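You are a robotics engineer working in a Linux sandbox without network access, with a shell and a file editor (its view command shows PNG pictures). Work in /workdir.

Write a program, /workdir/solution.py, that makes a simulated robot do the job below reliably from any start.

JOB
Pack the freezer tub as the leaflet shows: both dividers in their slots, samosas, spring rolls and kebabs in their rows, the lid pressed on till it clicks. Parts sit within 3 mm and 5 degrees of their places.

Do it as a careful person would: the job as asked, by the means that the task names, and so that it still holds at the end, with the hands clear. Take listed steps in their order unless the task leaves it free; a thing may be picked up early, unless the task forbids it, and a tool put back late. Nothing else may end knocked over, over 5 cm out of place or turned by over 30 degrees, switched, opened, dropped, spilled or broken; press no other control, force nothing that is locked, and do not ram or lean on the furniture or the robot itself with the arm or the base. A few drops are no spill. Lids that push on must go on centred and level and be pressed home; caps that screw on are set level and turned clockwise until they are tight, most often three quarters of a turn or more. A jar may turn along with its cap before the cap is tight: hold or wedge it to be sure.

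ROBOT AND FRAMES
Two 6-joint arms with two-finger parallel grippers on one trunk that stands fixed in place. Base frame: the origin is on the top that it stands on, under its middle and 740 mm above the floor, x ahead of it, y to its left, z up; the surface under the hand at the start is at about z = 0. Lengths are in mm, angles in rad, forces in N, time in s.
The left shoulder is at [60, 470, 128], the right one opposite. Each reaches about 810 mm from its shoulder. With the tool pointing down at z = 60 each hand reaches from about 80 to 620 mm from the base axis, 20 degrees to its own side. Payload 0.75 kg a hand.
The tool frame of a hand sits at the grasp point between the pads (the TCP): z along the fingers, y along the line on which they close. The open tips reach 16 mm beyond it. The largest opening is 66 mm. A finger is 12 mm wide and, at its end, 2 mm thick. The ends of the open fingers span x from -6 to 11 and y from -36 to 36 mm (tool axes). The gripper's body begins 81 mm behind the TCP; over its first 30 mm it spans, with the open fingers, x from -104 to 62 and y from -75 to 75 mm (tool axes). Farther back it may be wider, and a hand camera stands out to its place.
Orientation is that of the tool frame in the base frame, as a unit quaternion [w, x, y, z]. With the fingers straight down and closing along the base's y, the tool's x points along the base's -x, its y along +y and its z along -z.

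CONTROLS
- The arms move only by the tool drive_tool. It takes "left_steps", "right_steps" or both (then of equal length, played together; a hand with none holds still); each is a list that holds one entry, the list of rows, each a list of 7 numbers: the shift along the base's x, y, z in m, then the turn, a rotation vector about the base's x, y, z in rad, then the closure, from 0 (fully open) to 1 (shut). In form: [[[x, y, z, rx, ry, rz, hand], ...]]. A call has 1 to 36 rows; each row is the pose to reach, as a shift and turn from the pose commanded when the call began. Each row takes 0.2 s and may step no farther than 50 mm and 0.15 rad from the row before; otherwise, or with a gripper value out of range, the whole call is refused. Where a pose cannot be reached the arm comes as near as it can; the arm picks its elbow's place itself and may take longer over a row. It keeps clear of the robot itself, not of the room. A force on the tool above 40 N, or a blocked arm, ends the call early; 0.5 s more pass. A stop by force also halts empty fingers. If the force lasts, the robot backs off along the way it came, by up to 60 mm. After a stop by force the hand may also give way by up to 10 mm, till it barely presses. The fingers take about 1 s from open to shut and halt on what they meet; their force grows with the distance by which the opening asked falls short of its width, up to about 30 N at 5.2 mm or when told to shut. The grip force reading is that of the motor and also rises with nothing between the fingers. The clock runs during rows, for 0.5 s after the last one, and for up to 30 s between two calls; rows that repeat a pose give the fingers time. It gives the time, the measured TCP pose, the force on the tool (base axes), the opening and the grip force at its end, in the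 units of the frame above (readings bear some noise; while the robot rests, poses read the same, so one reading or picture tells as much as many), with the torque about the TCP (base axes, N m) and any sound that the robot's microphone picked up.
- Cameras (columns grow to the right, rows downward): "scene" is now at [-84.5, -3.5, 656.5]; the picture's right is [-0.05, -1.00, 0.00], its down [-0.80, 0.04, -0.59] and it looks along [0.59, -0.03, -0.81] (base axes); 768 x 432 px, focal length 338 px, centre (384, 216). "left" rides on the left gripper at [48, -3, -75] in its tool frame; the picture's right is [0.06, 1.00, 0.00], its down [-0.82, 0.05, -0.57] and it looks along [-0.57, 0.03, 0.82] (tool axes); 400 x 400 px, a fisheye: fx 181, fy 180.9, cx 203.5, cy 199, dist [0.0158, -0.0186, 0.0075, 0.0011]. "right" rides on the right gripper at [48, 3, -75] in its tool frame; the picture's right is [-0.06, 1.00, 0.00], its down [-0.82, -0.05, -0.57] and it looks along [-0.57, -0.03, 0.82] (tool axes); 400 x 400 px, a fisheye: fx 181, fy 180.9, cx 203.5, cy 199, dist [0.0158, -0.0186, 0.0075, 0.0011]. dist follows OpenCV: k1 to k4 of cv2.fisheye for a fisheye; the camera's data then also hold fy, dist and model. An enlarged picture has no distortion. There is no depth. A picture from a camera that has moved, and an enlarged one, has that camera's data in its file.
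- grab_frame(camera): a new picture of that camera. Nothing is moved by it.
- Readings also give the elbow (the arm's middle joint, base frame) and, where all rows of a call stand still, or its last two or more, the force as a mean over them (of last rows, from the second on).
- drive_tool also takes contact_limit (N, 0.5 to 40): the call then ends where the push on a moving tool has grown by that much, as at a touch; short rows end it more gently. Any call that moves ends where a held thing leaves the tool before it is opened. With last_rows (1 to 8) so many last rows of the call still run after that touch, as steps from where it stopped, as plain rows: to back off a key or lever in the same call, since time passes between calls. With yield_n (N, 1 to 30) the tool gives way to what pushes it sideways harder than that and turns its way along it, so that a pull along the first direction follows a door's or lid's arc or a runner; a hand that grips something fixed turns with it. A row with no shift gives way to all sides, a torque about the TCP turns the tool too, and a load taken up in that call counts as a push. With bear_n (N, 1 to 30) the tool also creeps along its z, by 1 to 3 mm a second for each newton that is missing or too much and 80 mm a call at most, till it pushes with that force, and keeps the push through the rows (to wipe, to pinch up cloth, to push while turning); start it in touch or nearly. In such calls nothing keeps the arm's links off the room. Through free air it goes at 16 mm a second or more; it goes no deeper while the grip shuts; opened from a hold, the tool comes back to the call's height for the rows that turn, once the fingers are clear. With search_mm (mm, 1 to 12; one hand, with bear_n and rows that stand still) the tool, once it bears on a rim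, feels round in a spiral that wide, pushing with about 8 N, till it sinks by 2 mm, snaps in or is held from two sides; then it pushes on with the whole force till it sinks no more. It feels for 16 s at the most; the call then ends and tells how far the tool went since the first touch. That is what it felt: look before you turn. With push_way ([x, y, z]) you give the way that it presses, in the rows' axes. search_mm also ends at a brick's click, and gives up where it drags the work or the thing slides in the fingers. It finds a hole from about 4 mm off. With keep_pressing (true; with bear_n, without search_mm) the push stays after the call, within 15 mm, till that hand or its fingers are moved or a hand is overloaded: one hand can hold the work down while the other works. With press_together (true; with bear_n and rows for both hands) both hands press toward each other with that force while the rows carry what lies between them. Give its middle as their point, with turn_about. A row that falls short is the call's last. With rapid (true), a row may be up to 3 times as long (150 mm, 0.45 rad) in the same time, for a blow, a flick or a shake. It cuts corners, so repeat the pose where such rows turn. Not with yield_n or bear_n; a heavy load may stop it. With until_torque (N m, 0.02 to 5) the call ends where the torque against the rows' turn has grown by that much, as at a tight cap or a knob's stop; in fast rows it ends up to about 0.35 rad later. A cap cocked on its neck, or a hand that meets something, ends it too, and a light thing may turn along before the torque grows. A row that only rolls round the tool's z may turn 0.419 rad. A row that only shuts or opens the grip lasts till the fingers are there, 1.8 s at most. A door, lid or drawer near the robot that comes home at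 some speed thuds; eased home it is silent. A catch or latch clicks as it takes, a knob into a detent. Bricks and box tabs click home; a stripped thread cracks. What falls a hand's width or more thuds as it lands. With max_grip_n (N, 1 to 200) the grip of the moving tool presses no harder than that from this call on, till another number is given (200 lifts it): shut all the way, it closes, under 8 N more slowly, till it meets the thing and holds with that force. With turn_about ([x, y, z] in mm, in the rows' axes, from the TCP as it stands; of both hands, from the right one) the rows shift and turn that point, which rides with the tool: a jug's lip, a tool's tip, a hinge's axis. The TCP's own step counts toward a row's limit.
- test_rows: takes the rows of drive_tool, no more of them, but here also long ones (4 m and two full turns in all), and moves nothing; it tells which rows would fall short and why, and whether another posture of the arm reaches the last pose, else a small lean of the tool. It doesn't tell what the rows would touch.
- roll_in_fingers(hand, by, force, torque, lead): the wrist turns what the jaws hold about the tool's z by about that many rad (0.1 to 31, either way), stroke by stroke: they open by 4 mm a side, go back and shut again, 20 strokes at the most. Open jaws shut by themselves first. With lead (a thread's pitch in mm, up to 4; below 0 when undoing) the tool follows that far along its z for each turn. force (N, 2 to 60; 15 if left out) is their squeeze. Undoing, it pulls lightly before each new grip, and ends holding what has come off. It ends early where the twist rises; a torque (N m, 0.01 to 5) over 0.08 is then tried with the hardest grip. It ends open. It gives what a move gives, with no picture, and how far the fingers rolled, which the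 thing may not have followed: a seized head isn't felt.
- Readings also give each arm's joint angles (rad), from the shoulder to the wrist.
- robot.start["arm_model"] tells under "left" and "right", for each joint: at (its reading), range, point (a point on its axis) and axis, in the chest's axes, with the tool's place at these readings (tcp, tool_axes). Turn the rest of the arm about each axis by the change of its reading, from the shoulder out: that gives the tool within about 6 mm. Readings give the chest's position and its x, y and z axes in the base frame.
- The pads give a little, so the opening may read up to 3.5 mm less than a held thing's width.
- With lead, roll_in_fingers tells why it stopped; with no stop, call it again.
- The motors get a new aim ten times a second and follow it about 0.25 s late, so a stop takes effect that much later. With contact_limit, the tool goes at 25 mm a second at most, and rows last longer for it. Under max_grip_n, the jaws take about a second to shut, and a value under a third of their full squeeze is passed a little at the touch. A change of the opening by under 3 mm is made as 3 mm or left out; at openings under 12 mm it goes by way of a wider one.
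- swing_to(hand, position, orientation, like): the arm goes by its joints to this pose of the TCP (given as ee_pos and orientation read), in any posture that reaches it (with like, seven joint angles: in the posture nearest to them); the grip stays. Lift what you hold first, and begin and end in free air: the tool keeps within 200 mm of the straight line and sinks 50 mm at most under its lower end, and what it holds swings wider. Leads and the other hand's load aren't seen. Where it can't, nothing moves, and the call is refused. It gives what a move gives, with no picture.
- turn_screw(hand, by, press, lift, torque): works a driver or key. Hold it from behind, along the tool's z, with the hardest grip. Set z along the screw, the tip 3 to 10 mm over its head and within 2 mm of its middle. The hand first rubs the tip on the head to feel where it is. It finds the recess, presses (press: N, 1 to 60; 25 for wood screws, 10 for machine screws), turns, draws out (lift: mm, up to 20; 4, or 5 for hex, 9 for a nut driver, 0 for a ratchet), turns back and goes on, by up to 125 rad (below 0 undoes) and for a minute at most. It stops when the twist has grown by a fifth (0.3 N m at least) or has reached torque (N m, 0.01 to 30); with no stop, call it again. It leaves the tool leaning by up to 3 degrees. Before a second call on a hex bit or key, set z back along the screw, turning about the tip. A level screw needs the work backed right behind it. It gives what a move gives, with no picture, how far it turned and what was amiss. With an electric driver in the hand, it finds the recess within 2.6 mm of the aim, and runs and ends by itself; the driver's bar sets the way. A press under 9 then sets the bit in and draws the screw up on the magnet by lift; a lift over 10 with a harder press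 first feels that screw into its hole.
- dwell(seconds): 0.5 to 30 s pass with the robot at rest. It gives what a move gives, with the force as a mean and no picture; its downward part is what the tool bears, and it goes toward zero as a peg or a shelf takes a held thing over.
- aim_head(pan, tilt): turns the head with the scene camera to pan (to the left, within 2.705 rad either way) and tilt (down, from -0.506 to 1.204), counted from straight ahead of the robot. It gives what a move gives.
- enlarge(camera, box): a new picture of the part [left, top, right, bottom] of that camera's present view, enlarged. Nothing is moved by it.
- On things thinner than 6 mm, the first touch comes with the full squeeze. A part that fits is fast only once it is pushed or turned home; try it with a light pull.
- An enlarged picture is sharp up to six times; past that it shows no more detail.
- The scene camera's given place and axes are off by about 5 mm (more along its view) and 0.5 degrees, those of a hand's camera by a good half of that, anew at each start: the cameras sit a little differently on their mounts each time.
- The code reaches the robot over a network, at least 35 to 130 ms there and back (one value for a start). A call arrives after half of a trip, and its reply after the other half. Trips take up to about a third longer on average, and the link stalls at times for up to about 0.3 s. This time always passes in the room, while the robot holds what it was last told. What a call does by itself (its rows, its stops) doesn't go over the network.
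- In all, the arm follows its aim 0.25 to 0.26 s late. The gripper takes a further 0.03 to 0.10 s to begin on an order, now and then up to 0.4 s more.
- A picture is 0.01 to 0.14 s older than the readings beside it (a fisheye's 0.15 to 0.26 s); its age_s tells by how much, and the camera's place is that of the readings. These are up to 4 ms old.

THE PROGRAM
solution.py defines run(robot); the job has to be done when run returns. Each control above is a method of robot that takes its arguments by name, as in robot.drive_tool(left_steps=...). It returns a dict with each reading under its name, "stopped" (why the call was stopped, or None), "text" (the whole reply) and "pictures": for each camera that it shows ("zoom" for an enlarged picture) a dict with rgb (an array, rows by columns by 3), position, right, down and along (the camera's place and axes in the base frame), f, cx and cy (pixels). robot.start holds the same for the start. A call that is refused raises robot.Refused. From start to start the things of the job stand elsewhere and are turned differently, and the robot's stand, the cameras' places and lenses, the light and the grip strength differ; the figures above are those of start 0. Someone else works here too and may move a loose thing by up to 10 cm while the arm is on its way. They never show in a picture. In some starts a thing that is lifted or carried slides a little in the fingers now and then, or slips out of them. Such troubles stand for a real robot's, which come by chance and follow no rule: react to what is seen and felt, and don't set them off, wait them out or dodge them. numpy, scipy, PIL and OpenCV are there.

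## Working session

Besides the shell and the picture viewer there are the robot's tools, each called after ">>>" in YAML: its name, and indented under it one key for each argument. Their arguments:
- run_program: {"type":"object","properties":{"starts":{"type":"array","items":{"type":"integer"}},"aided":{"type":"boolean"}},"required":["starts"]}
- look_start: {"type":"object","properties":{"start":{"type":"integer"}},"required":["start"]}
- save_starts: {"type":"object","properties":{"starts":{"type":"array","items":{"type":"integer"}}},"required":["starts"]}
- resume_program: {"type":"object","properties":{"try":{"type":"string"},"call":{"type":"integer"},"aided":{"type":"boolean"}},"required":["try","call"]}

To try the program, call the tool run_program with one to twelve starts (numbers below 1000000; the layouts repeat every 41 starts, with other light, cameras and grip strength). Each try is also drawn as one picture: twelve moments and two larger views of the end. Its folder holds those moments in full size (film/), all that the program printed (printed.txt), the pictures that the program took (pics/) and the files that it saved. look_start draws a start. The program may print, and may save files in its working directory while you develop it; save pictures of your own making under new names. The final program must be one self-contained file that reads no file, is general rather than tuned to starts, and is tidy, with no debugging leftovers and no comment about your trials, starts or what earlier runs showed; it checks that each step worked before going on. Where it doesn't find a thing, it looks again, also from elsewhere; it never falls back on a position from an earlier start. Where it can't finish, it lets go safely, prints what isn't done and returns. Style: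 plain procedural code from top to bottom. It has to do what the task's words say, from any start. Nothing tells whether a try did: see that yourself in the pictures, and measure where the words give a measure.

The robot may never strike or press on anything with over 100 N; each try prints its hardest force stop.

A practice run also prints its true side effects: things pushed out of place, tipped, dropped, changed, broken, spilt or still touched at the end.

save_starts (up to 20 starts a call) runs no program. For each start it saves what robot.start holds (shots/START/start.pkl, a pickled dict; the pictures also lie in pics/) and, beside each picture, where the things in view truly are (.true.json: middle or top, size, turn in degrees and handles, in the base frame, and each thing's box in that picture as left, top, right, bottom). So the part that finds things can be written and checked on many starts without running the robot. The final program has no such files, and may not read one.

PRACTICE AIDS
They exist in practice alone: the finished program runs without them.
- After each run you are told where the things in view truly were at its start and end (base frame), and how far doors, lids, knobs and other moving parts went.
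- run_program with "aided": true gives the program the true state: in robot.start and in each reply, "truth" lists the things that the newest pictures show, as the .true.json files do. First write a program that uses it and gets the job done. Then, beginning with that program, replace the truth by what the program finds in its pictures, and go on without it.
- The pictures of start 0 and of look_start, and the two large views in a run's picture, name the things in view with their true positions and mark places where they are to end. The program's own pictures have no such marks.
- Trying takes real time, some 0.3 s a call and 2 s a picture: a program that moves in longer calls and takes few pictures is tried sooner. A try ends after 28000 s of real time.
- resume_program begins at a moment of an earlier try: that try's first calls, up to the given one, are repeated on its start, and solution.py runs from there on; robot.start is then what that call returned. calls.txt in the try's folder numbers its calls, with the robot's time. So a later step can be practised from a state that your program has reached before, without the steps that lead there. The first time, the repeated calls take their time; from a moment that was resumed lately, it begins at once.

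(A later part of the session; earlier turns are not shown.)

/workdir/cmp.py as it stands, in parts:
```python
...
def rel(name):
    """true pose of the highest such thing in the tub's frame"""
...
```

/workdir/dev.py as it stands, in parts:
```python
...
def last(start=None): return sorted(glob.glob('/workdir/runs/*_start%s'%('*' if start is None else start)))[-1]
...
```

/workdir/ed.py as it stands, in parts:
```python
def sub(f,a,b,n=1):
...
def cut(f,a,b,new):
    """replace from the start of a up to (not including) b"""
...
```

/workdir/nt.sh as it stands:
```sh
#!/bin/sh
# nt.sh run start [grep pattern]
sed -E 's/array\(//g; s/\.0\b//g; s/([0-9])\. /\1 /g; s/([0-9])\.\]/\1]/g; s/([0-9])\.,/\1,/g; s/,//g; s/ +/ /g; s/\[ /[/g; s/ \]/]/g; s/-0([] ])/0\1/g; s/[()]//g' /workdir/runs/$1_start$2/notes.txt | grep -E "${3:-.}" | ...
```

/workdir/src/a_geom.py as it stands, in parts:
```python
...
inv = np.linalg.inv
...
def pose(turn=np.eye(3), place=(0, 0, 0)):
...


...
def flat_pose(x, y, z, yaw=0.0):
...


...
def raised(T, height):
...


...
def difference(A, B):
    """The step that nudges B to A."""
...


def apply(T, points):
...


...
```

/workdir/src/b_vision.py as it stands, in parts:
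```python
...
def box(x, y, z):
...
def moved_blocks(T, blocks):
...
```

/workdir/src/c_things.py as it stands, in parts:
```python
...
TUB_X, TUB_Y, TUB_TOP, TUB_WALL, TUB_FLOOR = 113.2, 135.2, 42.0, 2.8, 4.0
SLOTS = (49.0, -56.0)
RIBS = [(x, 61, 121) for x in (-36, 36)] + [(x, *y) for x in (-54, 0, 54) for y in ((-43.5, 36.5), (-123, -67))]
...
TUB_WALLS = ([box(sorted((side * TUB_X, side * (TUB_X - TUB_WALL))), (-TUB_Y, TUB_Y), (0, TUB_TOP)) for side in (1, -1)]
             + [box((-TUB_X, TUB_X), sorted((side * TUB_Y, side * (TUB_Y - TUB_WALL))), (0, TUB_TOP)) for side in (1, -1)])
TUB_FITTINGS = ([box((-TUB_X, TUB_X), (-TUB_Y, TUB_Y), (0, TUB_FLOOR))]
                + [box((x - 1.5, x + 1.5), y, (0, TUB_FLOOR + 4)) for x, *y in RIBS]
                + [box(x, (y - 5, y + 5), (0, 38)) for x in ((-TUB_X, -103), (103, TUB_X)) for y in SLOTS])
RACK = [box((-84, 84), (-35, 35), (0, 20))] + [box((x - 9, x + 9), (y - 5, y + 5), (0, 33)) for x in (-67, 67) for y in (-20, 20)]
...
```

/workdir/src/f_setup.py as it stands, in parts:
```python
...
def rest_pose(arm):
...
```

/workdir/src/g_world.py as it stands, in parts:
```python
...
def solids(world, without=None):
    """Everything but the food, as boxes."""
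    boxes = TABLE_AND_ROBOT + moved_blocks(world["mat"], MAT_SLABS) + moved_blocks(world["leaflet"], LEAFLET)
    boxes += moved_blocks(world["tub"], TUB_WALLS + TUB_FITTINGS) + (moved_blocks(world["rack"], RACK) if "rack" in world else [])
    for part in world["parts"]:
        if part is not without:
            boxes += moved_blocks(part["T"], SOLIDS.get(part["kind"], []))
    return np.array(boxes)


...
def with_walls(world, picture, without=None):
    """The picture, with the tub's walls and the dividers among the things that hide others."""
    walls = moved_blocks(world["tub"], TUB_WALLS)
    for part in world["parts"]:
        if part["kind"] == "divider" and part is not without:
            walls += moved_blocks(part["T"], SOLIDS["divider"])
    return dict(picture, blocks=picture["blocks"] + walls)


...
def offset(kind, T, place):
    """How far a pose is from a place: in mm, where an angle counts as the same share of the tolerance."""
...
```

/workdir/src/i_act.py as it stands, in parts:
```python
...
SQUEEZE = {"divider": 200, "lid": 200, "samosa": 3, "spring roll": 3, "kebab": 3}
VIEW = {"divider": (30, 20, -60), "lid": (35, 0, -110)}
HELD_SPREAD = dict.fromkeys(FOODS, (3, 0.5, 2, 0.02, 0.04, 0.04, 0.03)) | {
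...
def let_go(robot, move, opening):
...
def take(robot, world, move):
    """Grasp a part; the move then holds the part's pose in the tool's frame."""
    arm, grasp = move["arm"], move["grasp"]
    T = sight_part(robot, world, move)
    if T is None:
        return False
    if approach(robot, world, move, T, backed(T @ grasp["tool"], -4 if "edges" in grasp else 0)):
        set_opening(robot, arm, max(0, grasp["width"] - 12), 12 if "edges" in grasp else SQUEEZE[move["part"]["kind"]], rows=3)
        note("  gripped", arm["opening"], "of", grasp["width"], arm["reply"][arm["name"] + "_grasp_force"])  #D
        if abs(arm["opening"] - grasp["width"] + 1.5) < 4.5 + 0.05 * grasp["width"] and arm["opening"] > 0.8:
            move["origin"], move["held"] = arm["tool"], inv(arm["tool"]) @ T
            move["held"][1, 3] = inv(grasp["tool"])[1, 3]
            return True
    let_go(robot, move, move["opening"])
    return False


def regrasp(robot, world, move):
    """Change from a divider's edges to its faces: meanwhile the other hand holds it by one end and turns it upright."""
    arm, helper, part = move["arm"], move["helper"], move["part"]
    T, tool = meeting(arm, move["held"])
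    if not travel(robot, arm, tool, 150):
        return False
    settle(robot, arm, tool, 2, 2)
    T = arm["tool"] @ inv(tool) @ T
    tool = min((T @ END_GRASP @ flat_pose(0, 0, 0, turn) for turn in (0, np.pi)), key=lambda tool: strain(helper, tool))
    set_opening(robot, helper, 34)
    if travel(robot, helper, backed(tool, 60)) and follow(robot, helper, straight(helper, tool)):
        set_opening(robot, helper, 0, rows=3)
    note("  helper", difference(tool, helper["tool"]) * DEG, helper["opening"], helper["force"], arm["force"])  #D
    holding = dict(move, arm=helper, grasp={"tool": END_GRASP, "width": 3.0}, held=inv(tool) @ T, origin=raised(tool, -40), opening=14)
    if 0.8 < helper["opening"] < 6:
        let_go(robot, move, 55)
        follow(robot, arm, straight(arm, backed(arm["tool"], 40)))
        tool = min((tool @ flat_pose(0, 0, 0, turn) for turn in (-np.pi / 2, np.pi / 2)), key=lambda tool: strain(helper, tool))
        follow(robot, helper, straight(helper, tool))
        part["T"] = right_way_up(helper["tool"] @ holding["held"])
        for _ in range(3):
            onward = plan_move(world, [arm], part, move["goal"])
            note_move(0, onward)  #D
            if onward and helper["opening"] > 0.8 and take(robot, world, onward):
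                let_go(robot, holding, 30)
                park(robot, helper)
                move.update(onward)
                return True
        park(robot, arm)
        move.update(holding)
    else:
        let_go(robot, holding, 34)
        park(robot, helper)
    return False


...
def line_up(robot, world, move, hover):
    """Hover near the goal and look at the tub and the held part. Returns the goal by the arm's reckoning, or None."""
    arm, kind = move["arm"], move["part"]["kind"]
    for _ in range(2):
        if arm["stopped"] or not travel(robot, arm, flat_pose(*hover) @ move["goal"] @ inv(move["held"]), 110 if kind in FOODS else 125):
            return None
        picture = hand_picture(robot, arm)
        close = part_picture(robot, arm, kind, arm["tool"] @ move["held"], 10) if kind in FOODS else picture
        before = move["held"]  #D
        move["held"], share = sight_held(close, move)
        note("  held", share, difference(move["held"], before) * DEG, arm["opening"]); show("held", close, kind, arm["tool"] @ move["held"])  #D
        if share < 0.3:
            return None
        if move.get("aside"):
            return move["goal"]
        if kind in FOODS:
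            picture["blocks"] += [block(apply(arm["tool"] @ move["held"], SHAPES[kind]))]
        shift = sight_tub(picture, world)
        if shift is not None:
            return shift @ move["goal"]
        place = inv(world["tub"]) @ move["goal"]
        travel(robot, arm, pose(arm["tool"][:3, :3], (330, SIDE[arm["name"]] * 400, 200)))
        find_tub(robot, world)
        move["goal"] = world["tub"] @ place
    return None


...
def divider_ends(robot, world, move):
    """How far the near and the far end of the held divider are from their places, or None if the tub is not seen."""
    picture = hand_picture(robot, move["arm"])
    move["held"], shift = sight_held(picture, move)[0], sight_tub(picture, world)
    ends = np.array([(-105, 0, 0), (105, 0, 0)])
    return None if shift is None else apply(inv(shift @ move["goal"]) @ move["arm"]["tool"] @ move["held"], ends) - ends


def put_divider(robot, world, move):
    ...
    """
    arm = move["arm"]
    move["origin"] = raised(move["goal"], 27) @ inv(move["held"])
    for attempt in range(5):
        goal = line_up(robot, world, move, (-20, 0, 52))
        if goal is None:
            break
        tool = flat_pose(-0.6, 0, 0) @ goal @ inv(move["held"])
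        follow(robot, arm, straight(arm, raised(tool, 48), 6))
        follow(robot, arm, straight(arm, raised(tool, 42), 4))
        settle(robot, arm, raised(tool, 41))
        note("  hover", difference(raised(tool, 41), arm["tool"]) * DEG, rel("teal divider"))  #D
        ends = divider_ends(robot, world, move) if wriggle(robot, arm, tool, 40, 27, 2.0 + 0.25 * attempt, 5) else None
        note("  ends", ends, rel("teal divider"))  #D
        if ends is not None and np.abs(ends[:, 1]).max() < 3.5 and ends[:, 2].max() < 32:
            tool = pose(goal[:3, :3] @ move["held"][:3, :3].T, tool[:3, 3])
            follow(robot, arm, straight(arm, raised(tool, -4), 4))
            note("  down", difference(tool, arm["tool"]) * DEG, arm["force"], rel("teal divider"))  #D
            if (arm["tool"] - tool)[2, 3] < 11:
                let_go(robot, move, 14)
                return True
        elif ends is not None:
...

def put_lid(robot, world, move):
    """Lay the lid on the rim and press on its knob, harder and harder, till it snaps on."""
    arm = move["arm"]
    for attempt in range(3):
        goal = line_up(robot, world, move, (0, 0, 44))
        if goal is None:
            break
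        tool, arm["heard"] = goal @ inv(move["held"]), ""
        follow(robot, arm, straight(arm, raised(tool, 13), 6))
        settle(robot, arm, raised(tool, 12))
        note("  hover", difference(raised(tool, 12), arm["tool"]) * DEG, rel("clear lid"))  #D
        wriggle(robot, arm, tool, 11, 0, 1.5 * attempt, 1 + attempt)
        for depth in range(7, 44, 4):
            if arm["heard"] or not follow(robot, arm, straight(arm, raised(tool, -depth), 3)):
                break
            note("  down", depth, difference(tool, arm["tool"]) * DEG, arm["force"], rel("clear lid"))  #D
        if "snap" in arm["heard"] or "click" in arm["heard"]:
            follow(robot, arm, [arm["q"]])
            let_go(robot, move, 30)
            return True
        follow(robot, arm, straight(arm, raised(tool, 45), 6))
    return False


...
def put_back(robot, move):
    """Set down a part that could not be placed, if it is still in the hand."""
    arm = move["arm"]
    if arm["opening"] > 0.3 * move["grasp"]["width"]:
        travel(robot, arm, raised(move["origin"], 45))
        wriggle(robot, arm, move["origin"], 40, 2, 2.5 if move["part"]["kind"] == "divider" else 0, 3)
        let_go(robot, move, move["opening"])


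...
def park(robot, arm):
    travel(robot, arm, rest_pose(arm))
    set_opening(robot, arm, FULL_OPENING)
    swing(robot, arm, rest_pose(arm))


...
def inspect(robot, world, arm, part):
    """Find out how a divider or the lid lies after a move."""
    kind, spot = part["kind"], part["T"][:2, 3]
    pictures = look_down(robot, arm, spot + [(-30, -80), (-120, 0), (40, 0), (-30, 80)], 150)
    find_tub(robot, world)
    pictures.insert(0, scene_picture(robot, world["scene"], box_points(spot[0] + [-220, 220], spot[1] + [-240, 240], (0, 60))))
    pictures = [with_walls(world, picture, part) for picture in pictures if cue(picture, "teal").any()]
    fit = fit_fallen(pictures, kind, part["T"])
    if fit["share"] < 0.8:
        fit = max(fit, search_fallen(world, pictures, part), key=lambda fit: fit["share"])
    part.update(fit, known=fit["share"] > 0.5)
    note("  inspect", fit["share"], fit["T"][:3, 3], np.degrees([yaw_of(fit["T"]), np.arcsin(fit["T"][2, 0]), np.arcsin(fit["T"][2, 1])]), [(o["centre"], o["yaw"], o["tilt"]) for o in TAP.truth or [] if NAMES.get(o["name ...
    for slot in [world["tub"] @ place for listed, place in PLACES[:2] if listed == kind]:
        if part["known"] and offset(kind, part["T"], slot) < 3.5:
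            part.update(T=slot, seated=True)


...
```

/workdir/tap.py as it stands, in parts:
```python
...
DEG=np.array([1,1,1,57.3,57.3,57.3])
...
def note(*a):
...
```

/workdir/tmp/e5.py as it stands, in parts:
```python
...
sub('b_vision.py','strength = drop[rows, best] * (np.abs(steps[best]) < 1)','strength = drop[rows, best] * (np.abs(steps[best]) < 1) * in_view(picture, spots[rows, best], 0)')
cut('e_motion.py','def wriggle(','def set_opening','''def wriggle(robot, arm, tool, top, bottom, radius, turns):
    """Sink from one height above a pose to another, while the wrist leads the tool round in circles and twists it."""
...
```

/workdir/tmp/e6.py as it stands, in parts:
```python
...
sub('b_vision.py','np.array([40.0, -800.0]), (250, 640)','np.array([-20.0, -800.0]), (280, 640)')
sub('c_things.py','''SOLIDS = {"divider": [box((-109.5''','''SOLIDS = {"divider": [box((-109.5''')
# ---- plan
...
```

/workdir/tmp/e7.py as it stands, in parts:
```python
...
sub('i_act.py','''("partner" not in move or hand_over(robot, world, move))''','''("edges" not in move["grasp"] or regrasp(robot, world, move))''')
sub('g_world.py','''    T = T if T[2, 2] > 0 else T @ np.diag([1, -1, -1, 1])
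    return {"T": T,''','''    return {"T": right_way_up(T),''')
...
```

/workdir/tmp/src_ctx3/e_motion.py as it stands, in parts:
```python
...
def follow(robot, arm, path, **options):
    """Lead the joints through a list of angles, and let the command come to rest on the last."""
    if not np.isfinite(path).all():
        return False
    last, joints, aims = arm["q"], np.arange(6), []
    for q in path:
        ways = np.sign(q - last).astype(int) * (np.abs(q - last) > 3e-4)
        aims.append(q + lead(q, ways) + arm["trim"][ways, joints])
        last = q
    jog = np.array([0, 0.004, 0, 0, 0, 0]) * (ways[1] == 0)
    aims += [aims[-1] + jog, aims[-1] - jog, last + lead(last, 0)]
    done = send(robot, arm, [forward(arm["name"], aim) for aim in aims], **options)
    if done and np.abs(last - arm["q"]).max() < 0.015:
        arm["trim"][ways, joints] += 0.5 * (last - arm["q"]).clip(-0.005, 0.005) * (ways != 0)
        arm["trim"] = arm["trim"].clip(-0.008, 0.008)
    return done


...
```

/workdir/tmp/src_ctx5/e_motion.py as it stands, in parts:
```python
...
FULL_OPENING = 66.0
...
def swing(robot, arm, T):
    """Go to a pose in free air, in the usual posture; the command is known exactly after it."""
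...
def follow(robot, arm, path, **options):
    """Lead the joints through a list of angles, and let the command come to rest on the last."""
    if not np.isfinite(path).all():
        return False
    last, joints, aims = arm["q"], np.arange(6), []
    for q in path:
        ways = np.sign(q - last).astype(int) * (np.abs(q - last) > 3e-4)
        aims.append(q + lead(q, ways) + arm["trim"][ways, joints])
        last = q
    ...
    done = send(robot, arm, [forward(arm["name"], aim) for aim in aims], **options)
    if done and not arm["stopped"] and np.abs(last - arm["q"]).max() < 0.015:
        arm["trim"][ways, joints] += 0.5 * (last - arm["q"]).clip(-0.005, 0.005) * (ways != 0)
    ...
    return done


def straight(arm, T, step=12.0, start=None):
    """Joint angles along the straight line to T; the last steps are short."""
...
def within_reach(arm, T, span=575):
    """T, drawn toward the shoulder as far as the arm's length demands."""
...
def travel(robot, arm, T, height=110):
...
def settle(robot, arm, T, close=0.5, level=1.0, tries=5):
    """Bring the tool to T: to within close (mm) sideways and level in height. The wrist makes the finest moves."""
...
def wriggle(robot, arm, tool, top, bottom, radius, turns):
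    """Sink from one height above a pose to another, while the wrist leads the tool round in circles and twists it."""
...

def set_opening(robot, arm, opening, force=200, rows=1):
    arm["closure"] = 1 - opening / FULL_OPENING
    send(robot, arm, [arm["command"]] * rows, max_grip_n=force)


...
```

>>> run_program:
  starts: [0,3,5,11]
  aided: true

```text
start 0: the program ran to its end; ended at 1171 s after 685 calls; force stops 0; side effects: none; picture: runs/024_start0/film.png
truly, at the start (base frame, mm): freezer tub middle [402.0, -8.0, 33.0], turned -90.0 degrees; teal divider middle [245.0, -8.0, 38.0], turned -90.0 degrees; teal divider middle [205.0, -8.0, 38.0], turned -90.0 degrees; samosa middle [146.0, 318.0, 11.0], turned -133.0 degrees; samosa middle [397.0, 280.0, 23.0], turned -31.0 degrees; samosa middle [534.0, 360.0, 14.0], turned 36.0 degrees; spring roll middle [435.0, 380.0, 24.0], turned -87.0 degrees; spring roll middle [355.0, 393.0, 24.0], turned -88.0 degrees; spring roll middle [153.0, 148.0, 12.0], turned -115.0 degrees; spring roll middle [306.0, 267.0, 24.0], turned -93.0 degrees; kebab middle [465.0, 187.0, 21.0], turned -90.0 degrees; kebab middle [385.0, 187.0, 21.0], turned -20.0 degrees; kebab middle [155.0, 63.0, 9.0], turned 179.0 degrees; kebab middle [237.0, 274.0, 21.0], turned -31.0 degrees; clear lid middle [378.0, -304.0, 27.0], turned 0.0 degrees; yellow napkin middle [386.0, -594.0, 18.0], its own corners [[355.0, -617.0, 1.0], [272.0, -558.0, 13.0], [461.0, -622.0, 18.0], [483.0, -660.0, 1.0]], 20% lying open
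truly, at the end (base frame, mm): freezer tub middle [414.0, -3.0, 33.0], turned -94.0 degrees; teal divider middle [244.0, -8.0, 38.0], turned -90.0 degrees; teal divider middle [412.0, 36.0, 53.0], turned 177.0 degrees; samosa middle [146.0, 318.0, 11.0], turned -133.0 degrees; samosa middle [397.0, 280.0, 23.0], turned -32.0 degrees; samosa middle [535.0, 362.0, 11.0], turned 31.0 degrees; spring roll middle [435.0, 380.0, 24.0], turned -87.0 degrees; spring roll middle [355.0, 393.0, 24.0], turned -88.0 degrees; spring roll middle [153.0, 148.0, 12.0], turned -115.0 degrees; spring roll middle [306.0, 267.0, 24.0], turned -93.0 degrees; kebab middle [465.0, 187.0, 21.0], turned -90.0 degrees; kebab middle [385.0, 187.0, 21.0], turned -20.0 degrees; kebab middle [155.0, 63.0, 9.0], turned 179.0 degrees; kebab middle [237.0, 274.0, 21.0], turned -31.0 degrees; clear lid middle [378.0, -304.0, 27.0], turned 0.0 degrees; yellow napkin middle [386.0, -594.0, 18.0], its own corners [[355.0, -617.0, 1.0], [272.0, -558.0, 13.0], [461.0, -622.0, 18.0], [483.0, -660.0, 1.0]], 20% lying open
tries 110000000000000 worst (336.9, 5) (86.0, 13)
Not done: divider, divider, samosa, samosa, samosa, spring roll, spring roll, spring roll, spring roll, kebab, kebab, kebab, kebab, lid
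calls 686 pics 203 cpu 34

start 3: the program ran to its end; ended at 1056 s after 584 calls; force stops 0; side effects: none; picture: runs/024_start3/film.png
truly, at the start (base frame, mm): freezer tub middle [405.0, -145.0, 33.0], turned -90.0 degrees; teal divider middle [245.0, -108.0, 38.0], turned -90.0 degrees; teal divider middle [205.0, -108.0, 38.0], turned -90.0 degrees; samosa middle [224.0, 210.0, 23.0], turned 124.0 degrees; samosa middle [359.0, 211.0, 23.0], turned -4.0 degrees; samosa middle [453.0, 176.0, 23.0], turned -86.0 degrees; spring roll middle [486.0, 302.0, 24.0], turned 110.0 degrees; spring roll middle [365.0, 305.0, 24.0], turned 166.0 degrees; spring roll middle [295.0, 280.0, 24.0], turned -88.0 degrees; spring roll middle [133.0, 273.0, 12.0], turned -118.0 degrees; kebab middle [465.0, 87.0, 21.0], turned -90.0 degrees; kebab middle [385.0, 87.0, 21.0], turned -20.0 degrees; kebab middle [135.0, 152.0, 9.0], turned -115.0 degrees; kebab middle [137.0, 45.0, 9.0], turned 170.0 degrees; clear lid middle [305.0, -446.0, 27.0], turned 85.0 degrees; yellow napkin middle [386.0, -694.0, 18.0], its own corners [[355.0, -717.0, 1.0], [272.0, -658.0, 13.0], [461.0, -722.0, 18.0], [483.0, -760.0, 1.0]], 20% lying open
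truly, at the end (base frame, mm): freezer tub middle [406.0, -148.0, 33.0], turned -91.0 degrees; teal divider middle [406.0, -203.0, 34.0], turned 179.0 degrees; teal divider middle [407.0, -98.0, 34.0], turned 179.0 degrees; samosa middle [224.0, 210.0, 23.0], turned 124.0 degrees; samosa middle [359.0, 211.0, 23.0], turned -4.0 degrees; samosa middle [453.0, 176.0, 23.0], turned -86.0 degrees; spring roll middle [486.0, 302.0, 24.0], turned 110.0 degrees; spring roll middle [365.0, 305.0, 24.0], turned 166.0 degrees; spring roll middle [295.0, 280.0, 24.0], turned -88.0 degrees; spring roll middle [133.0, 273.0, 12.0], turned -118.0 degrees; kebab middle [465.0, 87.0, 21.0], turned -90.0 degrees; kebab middle [385.0, 87.0, 21.0], turned -20.0 degrees; kebab middle [135.0, 152.0, 9.0], turned -115.0 degrees; kebab middle [137.0, 45.0, 9.0], turned 170.0 degrees; clear lid middle [305.0, -446.0, 27.0], turned 86.0 degrees; yellow napkin middle [386.0, -694.0, 18.0], its own corners [[355.0, -717.0, 1.0], [272.0, -658.0, 13.0], [461.0, -722.0, 18.0], [483.0, -760.0, 1.0]], 20% lying open
tries 81100000000000 worst (454.9, 5) (21.0, 5)
The tub is packed and closed.
calls 585 pics 174 cpu 38

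start 5: the program ran to its end; ended at 549 s after 318 calls; force stops 0; side effects: none; picture: runs/024_start5/film.png
truly, at the start (base frame, mm): freezer tub middle [402.0, -58.0, 33.0], turned -90.0 degrees; teal divider middle [245.0, -58.0, 38.0], turned -90.0 degrees; teal divider middle [205.0, -58.0, 38.0], turned -90.0 degrees; samosa middle [139.0, 337.0, 11.0], turned -31.0 degrees; samosa middle [538.0, 282.0, 13.0], turned 46.0 degrees; samosa middle [381.0, 238.0, 23.0], turned -61.0 degrees; spring roll middle [435.0, 330.0, 24.0], turned -87.0 degrees; spring roll middle [365.0, 330.0, 24.0], turned -94.0 degrees; spring roll middle [119.0, 160.0, 12.0], turned -155.0 degrees; spring roll middle [231.0, 370.0, 24.0], turned 81.0 degrees; kebab middle [465.0, 137.0, 21.0], turned -90.0 degrees; kebab middle [345.0, 153.0, 21.0], turned -11.0 degrees; kebab middle [233.0, 270.0, 21.0], turned 172.0 degrees; kebab middle [145.0, 22.0, 9.0], turned -31.0 degrees; clear lid middle [325.0, -396.0, 27.0], turned 10.0 degrees; yellow napkin middle [386.0, -644.0, 18.0], its own corners [[355.0, -667.0, 1.0], [272.0, -608.0, 13.0], [461.0, -672.0, 18.0], [483.0, -710.0, 1.0]], 20% lying open
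truly, at the end (base frame, mm): freezer tub middle [401.0, -59.0, 33.0], turned -90.0 degrees; teal divider middle [401.0, -114.0, 34.0], turned 180.0 degrees; teal divider middle [401.0, -9.0, 34.0], turned 0.0 degrees; samosa middle [139.0, 337.0, 11.0], turned -31.0 degrees; samosa middle [538.0, 282.0, 13.0], turned 46.0 degrees; samosa middle [381.0, 238.0, 23.0], turned -61.0 degrees; spring roll middle [435.0, 330.0, 24.0], turned -87.0 degrees; spring roll middle [365.0, 330.0, 24.0], turned -94.0 degrees; spring roll middle [119.0, 160.0, 12.0], turned -155.0 degrees; spring roll middle [231.0, 370.0, 24.0], turned 81.0 degrees; kebab middle [465.0, 137.0, 21.0], turned -90.0 degrees; kebab middle [345.0, 153.0, 21.0], turned -11.0 degrees; kebab middle [233.0, 270.0, 21.0], turned 172.0 degrees; kebab middle [145.0, 22.0, 9.0], turned -31.0 degrees; clear lid middle [325.0, -396.0, 27.0], turned 10.0 degrees; yellow napkin middle [386.0, -644.0, 18.0], its own corners [[355.0, -667.0, 1.0], [272.0, -608.0, 13.0], [461.0, -672.0, 18.0], [483.0, -710.0, 1.0]], 20% lying open
tries 41100000000000 worst (395.3, 5) (80.0, 13)
The tub is packed and closed.
calls 319 pics 100 cpu 29

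start 11: the program ran to its end; ended at 427 s after 254 calls; force stops 0; side effects: none; picture: runs/024_start11/film.png
truly, at the start (base frame, mm): freezer tub middle [402.0, -108.0, 33.0], turned -90.0 degrees; teal divider middle [245.0, -108.0, 38.0], turned -90.0 degrees; teal divider middle [205.0, -108.0, 38.0], turned -90.0 degrees; samosa middle [157.0, 329.0, 14.0], turned -98.0 degrees; samosa middle [539.0, 208.0, 13.0], turned -35.0 degrees; samosa middle [375.0, 186.0, 23.0], turned 146.0 degrees; spring roll middle [480.0, 298.0, 24.0], turned -97.0 degrees; spring roll middle [363.0, 300.0, 24.0], turned 128.0 degrees; spring roll middle [245.0, 302.0, 24.0], turned 63.0 degrees; spring roll middle [183.0, 81.0, 24.0], turned 116.0 degrees; kebab middle [465.0, 87.0, 21.0], turned -90.0 degrees; kebab middle [355.0, 88.0, 21.0], turned -44.0 degrees; kebab middle [131.0, -16.0, 9.0], turned -121.0 degrees; kebab middle [256.0, 158.0, 21.0], turned 112.0 degrees; clear lid middle [310.0, -416.0, 27.0], turned 92.0 degrees; teal t-shirt middle [495.0, 556.0, 28.0], its own corners (two of the hem, then the upper outer ends) [[558.0, 538.0, 2.0], [529.0, 625.0, 2.0], [499.0, 652.0, 1.0], [539.0, 474.0, 1.0]], the middle of its top edge [395.0, 577.0, 2.0], 20% lying open
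truly, at the end (base frame, mm): freezer tub middle [401.0, -109.0, 33.0], turned -90.0 degrees; teal divider middle [401.0, -60.0, 34.0], turned 180.0 degrees; teal divider middle [401.0, -165.0, 34.0], turned 180.0 degrees; samosa middle [157.0, 329.0, 14.0], turned -98.0 degrees; samosa middle [539.0, 208.0, 13.0], turned -34.0 degrees; samosa middle [375.0, 186.0, 23.0], turned 146.0 degrees; spring roll middle [480.0, 298.0, 24.0], turned -97.0 degrees; spring roll middle [363.0, 300.0, 24.0], turned 128.0 degrees; spring roll middle [245.0, 302.0, 24.0], turned 63.0 degrees; spring roll middle [183.0, 81.0, 24.0], turned 116.0 degrees; kebab middle [465.0, 87.0, 21.0], turned -90.0 degrees; kebab middle [355.0, 88.0, 21.0], turned -44.0 degrees; kebab middle [131.0, -16.0, 9.0], turned -121.0 degrees; kebab middle [256.0, 158.0, 21.0], turned 112.0 degrees; clear lid middle [310.0, -416.0, 27.0], turned 92.0 degrees; yellow napkin middle [386.0, -694.0, 18.0], its own corners [[355.0, -717.0, 1.0], [272.0, -658.0, 13.0], [461.0, -722.0, 18.0], [483.0, -760.0, 1.0]], 20% lying open
tries 31100000000000 worst (356.2, 5) (56.0, 2)
The tub is packed and closed.
calls 255 pics 84 cpu 27
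```

```bash
cd /workdir && sed -i 's/note("  ends", ends, rel/note("  ends", None if ends is None else ends.ravel(), rel/' src/i_act.py && ./nt.sh 024 0 'MOVE|DROP|inspect|STOP|helper|gripped|seen|hover|SHORT' 170 | head -64
```

```text
 74 MOVE 0 divider left from [206.3 -4.7 38] cost 0.21 drop 0 lean 0
 77 seen 1 [-1.1 0 0 0 0.5 -0.1]
 84 gripped 1.9 of 3 30
 88 DROPPED [313.1 24.3 124.1] 0
 103 inspect 0.98 [330.5 55.9 44.4] [127.5 12.3 -75.8] [[331 52 44] -42 101]
 106 MOVE 0 divider left from [330.5 55.9 44.4] cost 1.78 drop None lean 90
 109 seen 0.97 [3.5 -0.7 3.3 -0.6 4.4 0.2]
 115 gripped 35.4 of 36 11.9
 122 helper [-0.7 1.2 0.7 0.3 -0.1 0.2] 2.4 [-0.2 -0.2 -1] [1 -0.7 0.6]
 127 MOVE 0 divider left from [296.6 3 173.7] cost 0.68 drop 0 lean 0
 129 seen 0.88 [-1.9 3.7 -1.4 -3.1 1.8 -0.7]
 137 gripped 1.9 of 3 30
 153 hover [0 -0.9 0.6 -0.2 -0.1 -0.1] [2 49 65 0 2] [402 -8 -90]
 164 hover [0.3 0.3 -0.3 -0.1 0.1 -0.2] [1 48 66 0 2] [402 -8 -90]
 178 hover [-0.5 -0.1 1 0.1 0.2 -0.1] [1.2 48 64 0 2] [402 -6 -91]
 200 inspect 0.84 [399.3 46.9 37.3] [-0.9 0.7 1.3] [[404 42 34] -1 0]
 203 MOVE 0 divider left from [399.3 47 37.3] cost 0.43 drop 0 lean 0
 206 seen 1 [3.2 -1.7 -4 -1.7 -0.1 0]
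 211 gripped 1.9 of 3 30.2
 217 DROPPED [394.5 46.7 105.7] 0
 223 hover [-0.3 0.2 0.3 0 0.3 0] [-22.9 49.6 43 0 11] [403 -8 -91]
 242 inspect 0.9 [380.5 46.6 56.8] [-1 -11.8 0.5] [[380 42 55] -1 11]
 245 MOVE 0 divider left from [380.5 46.6 56.8] cost 1.56 drop 0 lean 0
 249 seen 0.86 [4.1 0.2 -1.9 -0.6 0.2 0]
 258 gripped 1.9 of 3 30.6
 269 hover [0 1 -1.3 0.5 -0.3 -0.1] [3.2 47.1 64 0 1] [403 -8 -91]
 283 hover [-0.3 -0.6 1.2 -0.2 -0.2 -0.2] [3.1 49.1 62 0 1] [403 -8 -91]
 305 inspect 0.88 [399.7 45.5 37.6] [-0.6 0.6 2.2] [[406 40 34] 179 0]
 308 MOVE 0 divider left from [399.8 45.5 37.6] cost 3.58 drop 0 lean 8
 311 seen 1 [2 -1.8 -4.1 -1.9 -0.1 -0.1]
 319 gripped 1.9 of 3 30
 328 hover [-0.1 -0.4 0.6 -0.1 -0.2 -0.1] [5.1 49.1 63 0 1] [405 -10 -91]
 339 hover [0 0 0.1 0 -0.2 0] [4.2 48.1 63 0 2] [405 -10 -91]
 350 hover [-0.2 -0.3 -0.1 -0.2 0.1 0] [4.1 49.1 64 0 1] [405 -10 -91]
 357 hover [19.5 -0.7 -11.3 0.2 -0.4 -0.3] [-16.9 48.7 75 0 2] [405 -10 -91]
 360 hover [18.8 -1.3 -12.7 0.2 -0.2 -0.1] [-15.9 49.7 77 0 2] [405 -10 -91]
 381 inspect 0.92 [420.3 44.4 55.8] [-0.5 9.8 2.1] [[419 39 54] 179 11]
 384 MOVE 0 divider left from [420.3 44.4 55.8] cost 0.67 drop 0 lean 0
 387 seen 1 [-0.3 -1.3 -0.8 -3.7 -0.2 -0.6]
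 396 gripped 1.9 of 3 30.1
 405 hover [-0.4 0.2 0.9 0.2 0.1 0] [0.2 48 61 0 1] [405 -10 -91]
 419 hover [-0.1 -0.6 0.9 0 0 0] [-0.9 49 61 0 1] [405 -10 -91]
 441 inspect 0.88 [401 42.2 37.9] [-0.6 0.5 1.8] [[407 37 34] 179 0]
 444 MOVE 0 divider left from [401 42.2 37.9] cost 4.86 drop 0 lean 0
 447 seen 1 [2.6 -1.1 -3.9 -1.7 -0.1 0]
 452 gripped 1.9 of 3 30.1
 462 hover [0.5 0.4 1 -0.1 -0.1 0.1] [3.2 48.1 62 0 1] [406 -13 -91]
 476 hover [-0.3 0 -1.6 0 0.1 0.1] [3.1 49.1 65 0 1] [406 -13 -91]
 483 hover [21.1 1.4 -14.6 -0.2 -0.8 -1.6] [-18.6 46.4 78 1 1] [407 -10 -92]
 486 hover [20 1.6 -10.3 0 -0.1 -1.9] [-17.6 46.4 74 2 1] [407 -10 -92]
 492 hover [22.6 2.1 -7.3 -0.1 -0.1 -1.3] [-20.6 45.3 70 1 1] [407 -10 -92]
 513 inspect 0.96 [422.2 43.6 55.5] [0.4 9.8 1.3] [[421 39 54] 180 11]
 516 MOVE 0 divider left from [422.2 43.6 55.5] cost 0.74 drop 0 lean 0
 519 seen 1 [-0.1 -1.8 -1 -3.9 -0.3 -0.8]
 528 gripped 1.9 of 3 30.1
 536 hover [-0.3 -0.1 -0.9 -0.1 0.2 -0.1] [0.3 48 63 0 1] [407 -10 -92]
 558 inspect 0.88 [405.3 43.1 37.2] [-2.1 0.7 1] [[410 38 34] 177 0]
 561 MOVE 0 divider left from [405.3 43.1 37.2] cost 6.16 drop 0 lean 8
 564 seen 1 [4.8 1.4 -2.1 0.8 0 -0.3]
 571 gripped 1.9 of 3 30.1
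 577 hover [0.2 -0.3 -0.9 0 0 0.1] [2.3 50.1 63 -1 1] [406 -8 -92]
 591 hover [0.4 0.6 -0.4 0 0.3 -0.1] [2.3 49.1 62 0 2] [407 -8 -92]
 605 hover [0 -0.8 -1.5 -0.2 -0.1 0] [2.4 50.2 64 0 2] [409 -8 -93]
 618 hover [0.1 0.2 -0.5 -0.1 0.1 0.1] [4.4 49.3 62 -1 1] [412 -9 -93]
```

```bash
cd /workdir && for s in 5 11; do ./nt.sh 024 $s 'MOVE|DROP|inspect|STOP|helper|gripped|seen|hover|SHORT' 170 | head -44; echo; done
```

```text
 74 MOVE 0 divider right from [205 -49.1 38] cost 1.13 drop 0 lean 0
 77 seen 1 [-0.1 -1.4 -0.1 0 0.1 -0.1]
 82 gripped 1.8 of 3 33.2
 86 DROPPED [246.3 -35.9 125.3] 0
 102 inspect 0.85 [254.4 -27.1 56.7] [116.3 1.7 85.3] [[245 -58 38] -90 1 [256 -36 57] -66 92]
 105 MOVE 0 divider right from [254.4 -27.1 56.7] cost 4.57 drop None lean 90
 108 seen 0.92 [-0.8 0.1 2.1 -2.3 1.2 -0.6]
 116 gripped 35.3 of 36 9.7
 122 helper [0.3 -0.6 0.7 -0.5 -0.6 -0.3] 1.8 [-1.2 -0.5 0.1] [3.5 2.8 0.4]
 127 MOVE 0 divider right from [304.2 2.7 166.6] cost 1.59 drop 0 lean 0
 129 seen 0.98 [2.2 0.3 -2.9 0.1 -1.1 -1.3]
 135 gripped 1.8 of 3 33
 147 hover [0.2 0.2 0.9 0.1 0.1 0.2] [-1 48 64 0 1] [402 -58 -90]
 170 inspect 0.98 [396.1 1 35.1] [-179.5 -0.9 -1.3] [[402 -10 34] 0 0]
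 173 MOVE 0 divider right from [396.2 1 35.1] cost 1.66 drop 0 lean 0
 176 seen 0.99 [3.1 -1.7 -4.1 -1.7 -0.1 0]
 184 gripped 1.8 of 3 32.3
 188 DROPPED [392.7 -9.5 124.4] 0
 203 inspect 0.99 [380.5 -47.9 38.2] [32.1 -10.1 -79.6] [[382 -58 38] 22 94]
 206 MOVE 0 divider right from [380.5 -47.9 38.2] cost 4.35 drop None lean 90
 209 seen 0.95 [0.5 -0.7 -1 0.8 0.5 0]
 216 gripped 35.3 of 36 10
 223 helper [-1.3 0.3 2.1 -0.1 0 -0.2] 1.8 [3.3 -3.8 0.6] [1.4 0.7 0.5]
 228 MOVE 0 divider right from [301.3 2.2 166.1] cost 1.41 drop 0 lean 0
 230 seen 0.98 [2.5 5 -1.1 0.2 -1 -1.2]
 237 gripped 1.8 of 3 33.3
 252 hover [0.2 -0.1 1.3 0.1 0 -0.3] [1 48 64 0 2] [401 -59 -90]
 274 inspect 0.99 [397 1.3 36] [0.3 0.2 1.5] [[401 -9 34] 0 0]
 277 MOVE 1 divider right from [245.9 -48.8 38] cost 0.01 drop 0 lean 0
 280 seen 0.99 [-0.9 -0.9 -0.4 0 -0.4 -0.2]
 288 gripped 1.8 of 3 32.5
 293 hover [-0.2 -0.3 -1 0 0 0] [0 -55 65 0 1] [401 -59 -90]
 315 inspect 0.98 [397.8 -104.6 34.4] [0.3 0.5 -1.5] [[401 -114 34] 180 0]

 74 MOVE 0 divider right from [257 -107.8 38] cost 0 drop 0 lean 0
 77 seen 0.92 [-0.4 0.1 -0.5 0.1 -0.8 -1.2]
 83 gripped 1.9 of 3 31.2
 87 DROPPED [362.5 -67.7 123.7] 0
 102 inspect 0.98 [383.6 -88.5 39.5] [25.1 -11.1 -78.7] [[374 -90 39] -166 93]
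 105 MOVE 0 divider right from [383.6 -88.5 39.5] cost 0.89 drop None lean 90
 108 seen 0.95 [1.9 0.5 -0.2 1 0.7 -0.2]
 116 gripped 35.3 of 36 11.8
 124 helper [1.3 0.2 0.4 -0.3 0.1 0.2] 1.9 [-0.6 0.7 0.5] [-1.9 -2.1 -1.6]
 129 MOVE 0 divider right from [300.7 2.6 167.6] cost 0.47 drop 0 lean 0
 131 seen 0.93 [1.9 -1 1.8 1.3 -0.6 -0.8]
 138 gripped 1.9 of 3 30.8
 154 hover [0.7 -0.1 0.4 0 -0.2 0.1] [0 49 66 0 2] [402 -108 -90]
 176 inspect 0.83 [405.3 -57.2 35.9] [0.1 1.1 -1.9] [[402 -58 34] 180 0]
 179 MOVE 0 divider right from [405.3 -57.2 35.9] cost 0.02 drop 0 lean 0
 182 seen 0.9 [-0.2 0.4 -0.2 -0.1 0.1 -0.2]
 190 gripped 1.9 of 3 30.8
 191 STOPPED stopped in row 5 right hand: the held thing left the tool; the commanded pose is now the measured one
 191 SHORT []
 195 DROPPED [409.8 -54.8 123] 65.4
 207 inspect 0.87 [409.1 -58.9 34.6] [-0.2 0.7 -2.8] [[401 -60 34] 180 0]
 210 MOVE 1 divider right from [215 -107.3 38] cost 0 drop 0 lean 0
 213 seen 1 [0.8 -0.2 0.2 0 0.1 -0.5]
 221 gripped 1.9 of 3 30.9
 229 hover [-0.3 -0.3 0.2 0 0.1 0] [0 -55 63 0 0] [401 -109 -90]
 251 inspect 0.91 [412 -163.2 35.2] [0 0.9 -1.8] [[401 -165 34] 180 0]
```

```bash
cd /workdir && cat > tmp/e8.py <<'E'
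import sys;sys.path.insert(0,'/workdir')
from ed import *
sub('c_things.py','''TUB_FITTINGS = ([box((-TUB_X, TUB_X), (-TUB_Y, TUB_Y), (0, TUB_FLOOR))]
                + [box((x - 1.5, x + 1.5), y, (0, TUB_FLOOR + 4)) for x, *y in RIBS]
                + [box(x, (y - 5, y + 5), (0, 38)) for x in ((-TUB_X, -103), (103, TUB_X)) for y in SLOTS])''',
'''TUB_RAILS = [box(x, (y - 5, y + 5), (0, 38)) for x in ((-TUB_X, -103), (103, TUB_X)) for y in SLOTS]
TUB_BOTTOM = ([box((-TUB_X, TUB_X), (-TUB_Y, TUB_Y), (0, TUB_FLOOR))]
              + [box((x - 1.5, x + 1.5), y, (0, TUB_FLOOR + 4)) for x, *y in RIBS])''')
sub('g_world.py','TUB_WALLS + TUB_FITTINGS','TUB_WALLS + TUB_RAILS + TUB_BOTTOM')
sub('g_world.py','walls = moved_blocks(world["tub"], TUB_WALLS)','walls = moved_blocks(world["tub"], TUB_WALLS + TUB_RAILS)')
sub('e_motion.py','''    """Lead the joints through a list of angles, and let the command come to rest on the last."""
    if not np.isfinite(path).all():''','''    """Lead the joints through a list of angles and rest on the last. An arm that was stopped stays so till that is cleared."""
    if arm["stopped"] or not np.isfinite(path).all():''')
sub('e_motion.py','''if done and not arm["stopped"] and np.abs''','''if done and np.abs''')
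sub('e_motion.py','''def set_opening(''','''def holding(arm):
    asked = FULL_OPENING * (1 - arm["closure"])
    return arm["opening"] > (asked + 4 if asked else 0.8)


def set_opening(''')
sub('e_motion.py','''    arm["closure"] = 1 - opening / FULL_OPENING
''','''    arm["closure"], arm["stopped"] = 1 - opening / FULL_OPENING, None
''')
sub('i_act.py','''        if abs(arm["opening"] - grasp["width"] + 1.5) < 4.5 + 0.05 * grasp["width"] and arm["opening"] > 0.8:''',
'''        if holding(arm) and abs(arm["opening"] - grasp["width"] + 1.5) < 4.5 + 0.05 * grasp["width"]:''')
sub('i_act.py','''    holding = dict(move, arm=helper,''','''    keeping = dict(move, arm=helper,''')
sub('i_act.py','''    if 0.8 < helper["opening"] < 6:''','''    if holding(helper) and helper["opening"] < 6:''')
sub('i_act.py','''@ holding["held"])''','''@ keeping["held"])''')
sub('i_act.py','''helper["opening"] > 0.8 and take''','''holding(helper) and take''')
sub('i_act.py','''let_go(robot, holding, 30)''','''let_go(robot, keeping, 30)''')
sub('i_act.py','''let_go(robot, holding, 34)''','''let_go(robot, keeping, 34)''')
sub('i_act.py','''move.update(holding)''','''move.update(keeping)''')
sub('i_act.py','''    if not travel(robot, arm, tool, 150):
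        return False
    settle(robot, arm, tool, 2, 2)
''','''    if not (travel(robot, arm, tool, 150) and settle(robot, arm, tool, 2, 2)):
        return False
''')
sub('i_act.py','''        if arm["stopped"] or not travel(robot, arm, flat_pose(*hover)''','''        if not travel(robot, arm, flat_pose(*hover)''')
sub('i_act.py','''        if share < 0.3:
            return None
        if move''','''        if share < 0.3 or not holding(arm):
            return None
        if move''')
cut('i_act.py','''        follow(robot, arm, straight(arm, raised(tool, 48), 6))''','def put_lid(','''        if not (follow(robot, arm, straight(arm, raised(tool, 48), 6)) and follow(robot, arm, straight(arm, raised(tool, 42), 4))):
            break
        settle(robot, arm, raised(tool, 41))
        note("  hover", difference(raised(tool, 41), arm["tool"]) * DEG, rel("teal divider"))  #D
        ends = divider_ends(robot, world, move) if wriggle(robot, arm, tool, 40, 27, 2.0 + 0.25 * attempt, 5) else None
        note("  ends", None if ends is None else ends.ravel(), rel("teal divider"))  #D
        if ends is not None and np.abs(ends[:, 1]).max() < 3.5 and ends[:, 2].max() < 32:
            tool = pose(goal[:3, :3] @ move["held"][:3, :3].T, tool[:3, 3])
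            follow(robot, arm, straight(arm, raised(tool, -4), 4))
            note("  down", difference(tool, arm["tool"]) * DEG, arm["force"], rel("teal divider"))  #D
            if (arm["tool"] - tool)[2, 3] < 11:
                let_go(robot, move, 14)
                return True
        elif ends is not None:
            move["held"] = move["held"] @ flat_pose(np.clip((ends[1, 2] - ends[0, 2]) / 7, -2.2, 2.2), 0, 0)
        follow(robot, arm, straight(arm, raised(arm["tool"], 55 - (arm["tool"] - tool)[2, 3]), 5))
    return False


''')
sub('i_act.py','''        follow(robot, arm, straight(arm, raised(tool, 13), 6))
''','''        if not follow(robot, arm, straight(arm, raised(tool, 13), 6)):
            break
''')
sub('i_act.py','''    if arm["opening"] > 0.3 * move["grasp"]["width"]:
        travel(robot, arm, raised(move["origin"], 45))
''','''    arm["stopped"] = None
    if holding(arm):
        travel(robot, arm, within_reach(arm, raised(move["origin"], 45), 592))
''')
sub('i_act.py','''    travel(robot, arm, rest_pose(arm))
    set_opening(robot, arm, FULL_OPENING)
    swing(robot, arm, rest_pose(arm))
''','''    arm["stopped"] = None
    travel(robot, arm, rest_pose(arm))
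    set_opening(robot, arm, FULL_OPENING)
    swing(robot, arm, rest_pose(arm))
''')
sub('i_act.py','''        if part["known"] and offset(kind, part["T"], slot) < 3.5:''','''        ends = np.abs(apply(inv(slot) @ part["T"], DIVIDER_ENDS)) - np.abs(DIVIDER_ENDS)
        if part["known"] and (np.abs(ends) < [10, 4, 9]).all():''')
sub('i_act.py','''    ends = np.array([(-105, 0, 0), (105, 0, 0)])
    return None if shift is None else apply(inv(shift @ move["goal"]) @ move["arm"]["tool"] @ move["held"], ends) - ends''',
'''    return None if shift is None else apply(inv(shift @ move["goal"]) @ move["arm"]["tool"] @ move["held"], DIVIDER_ENDS)''')
sub('i_act.py','''VIEW = {"divider"''','''DIVIDER_ENDS = np.array([(-105, 0, 0), (105, 0, 0)])
VIEW = {"divider"''')
sub('i_act.py','''    set_opening(robot, arm, FULL_OPENING)
    tools =''','''    arm["stopped"] = None
    follow(robot, arm, straight(arm, within_reach(arm, raised(arm["tool"], max(0, 110 - arm["tool"][2, 3])), 592)))
    set_opening(robot, arm, FULL_OPENING)
    tools =''')
E
python tmp/e8.py; ./nt.sh 024 3 'MOVE|DROP|inspect|STOP|helper|gripped|seen|hover|SHORT' 170 | head -50; grep -n "stopped" src/*.py | cut -c1-150
```

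```text
 75 MOVE 0 divider right from [201.9 -102.2 38] cost 0 drop 0 lean 0
 78 seen 1 [0.2 -1.4 -1.8 0 0 -0.2]
 85 gripped 1.9 of 3 33
 89 DROPPED [372.1 -89.4 124.5] 0
 104 inspect 0.96 [354.5 -93.7 57.8] [8.4 -13.4 0.5] [[359 -100 58] -172 13]
 107 MOVE 0 divider right from [354.5 -93.7 57.8] cost 0.14 drop 0 lean 0
 110 seen 0.91 [1.2 -0.1 -1.1 -1.1 0.6 0]
 116 gripped 1.9 of 3 33
 121 hover [0.3 -0.2 -0.4 0.1 -0.1 0] [-1 49 63 0 0] [405 -145 -90]
 133 hover [0.2 0.1 0.6 0 0 0.1] [-2 49 63 0 0] [405 -145 -90]
 146 hover [0.1 -0.2 -0.7 -0.1 0 -0.1] [-2 49 64 0 0] [404 -146 -90]
 158 hover [0.2 0.4 0.6 0 -0.1 0.2] [-1 48 62 0 0] [402 -146 -90]
 180 inspect 0.98 [392.7 -90.1 35.6] [0.9 0.7 -0.8] [[401 -98 34] -180 0]
 183 MOVE 0 divider right from [392.7 -90.1 35.6] cost 0.01 drop 0 lean 0
 186 seen 0.93 [1.4 -1.1 -2.4 -0.7 0 -0.2]
 191 gripped 1.9 of 3 33.2
 197 DROPPED [391.8 -90.8 103.3] 0
 201 hover [-0.2 0.3 0.5 0.1 0 -0.1] [-10 50 42 0 11] [400 -148 -90]
 220 inspect 1 [382.2 -111.3 37.7] [-9 -10.3 79.7] [[386 -118 38] -179 90]
 223 MOVE 0 divider right from [382.3 -111.2 37.7] cost 3.67 drop None lean 90
 226 seen 0.99 [-0.1 -0.2 0.3 1.5 0.6 -0.3]
 233 gripped 35.3 of 36 10.1
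 240 helper [-2.1 -0.6 0.8 -0.3 0.1 0] 1.9 [2.4 -1.2 -0.9] [0.9 0.6 -0.5]
 245 MOVE 0 divider right from [303.8 2.7 166.8] cost 0.47 drop 0 lean 0
 247 seen 0.95 [-0.3 2.5 -0.8 0.4 -1.4 -1.7]
 252 MOVE 0 divider right from [303.8 2.7 166.8] cost 0.47 drop 0 lean 0
 254 seen 0.98 [-0.1 3.6 -2.4 1.7 -0.8 -0.9]
 260 gripped 1.9 of 3 32.8
 274 hover [0.4 -0.2 -0.2 -0.1 -0.1 -0.1] [1 49 66 1 2] [400 -148 -90]
 296 inspect 0.97 [392.7 -91.4 35.1] [0.9 0.8 -1.1] [[400 -98 34] -180 0]
 299 MOVE 0 divider right from [392.6 -91.4 35.1] cost 3.01 drop 0 lean 0
 302 seen 0.9 [0.4 -0.5 -2.1 -0.7 0 -0.2]
 308 gripped 1.9 of 3 33.2
 313 hover [0.1 0.1 0.3 0.2 -0.2 0.1] [3 50 64 0 2] [400 -149 -90]
 326 hover [-0.2 -0.2 -0.6 -0.1 0 0] [3 50 65 0 1] [400 -149 -90]
 335 hover [-0.1 0.1 -0.9 -0.2 -0.1 0.1] [1 50 65 0 1] [400 -149 -90]
 348 hover [-0.2 0.2 0.6 0 -0.1 0.1] [0 49 63 0 1] [402 -148 -90]
 357 hover [-0.2 -0.1 -0.6 -0.1 0 0] [0 50 64 0 1] [403 -148 -90]
 382 inspect 0.95 [404.5 -90.1 53.2] [-179.7 -10.2 0.9] [[408 -98 53] 180 10]
 385 MOVE 0 divider right from [404.6 -90.1 53.2] cost 0.11 drop 0 lean 0
 388 seen 0.99 [0.2 -0.6 0.1 -0.8 -0.1 -0.1]
 394 gripped 1.9 of 3 32.8
 399 hover [-0.2 0 -0.8 0 0 -0.1] [2 49 63 0 0] [403 -147 -90]
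 411 hover [-0.2 0.5 -0.1 0.1 -0.1 0] [0 48 63 0 0] [404 -147 -90]
 425 hover [-0.1 0.5 -0.4 0 -0.1 -0.1] [0 49 63 0 0] [405 -147 -90]
 447 inspect 0.96 [398 -90 35.4] [0 0.7 -1.3] [[405 -97 34] 179 0]
 450 MOVE 0 divider right from [398 -90 35.4] cost 4.56 drop 0 lean 8
 453 seen 0.96 [0.9 -0.9 -2.3 -0.6 0 0]
 460 gripped 1.9 of 3 33
 467 hover [-0.2 -0.4 -0.3 -0.5 -0.2 0] [2.1 49 65 1 2] [405 -147 -91]
src/e_motion.py:41:    arm["stopped"] = reply["stopped"]
src/e_motion.py:45:    """Play commanded poses as rows, in as many calls as it takes. False if the robot stopped or fell short."""
src/e_motion.py:60:        if reply["stopped"]:
src/e_motion.py:61:            arm["command"], arm["stopped"] = forward(arm["name"], arm["q"]), reply["stopped"]
src/e_motion.py:62:        if reply["stopped"] or "out of reach" in reply["text"]:
src/e_motion.py:69:    """Lead the joints through a list of angles and rest on the last. An arm that was stopped stays so till that is cleared."""
src/e_motion.py:70:    if arm["stopped"] or not np.isfinite(path).all():
src/e_motion.py:153:    arm["closure"], arm["stopped"] = 1 - opening / FULL_OPENING, None
src/i_act.py:48:    return not arm["stopped"] and norm(miss[:2]) < 2.2 and abs(miss[2]) < 3.5
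src/i_act.py:257:    arm["stopped"] = None
src/i_act.py:284:    arm["stopped"] = None
src/i_act.py:292:    arm["stopped"] = None
```

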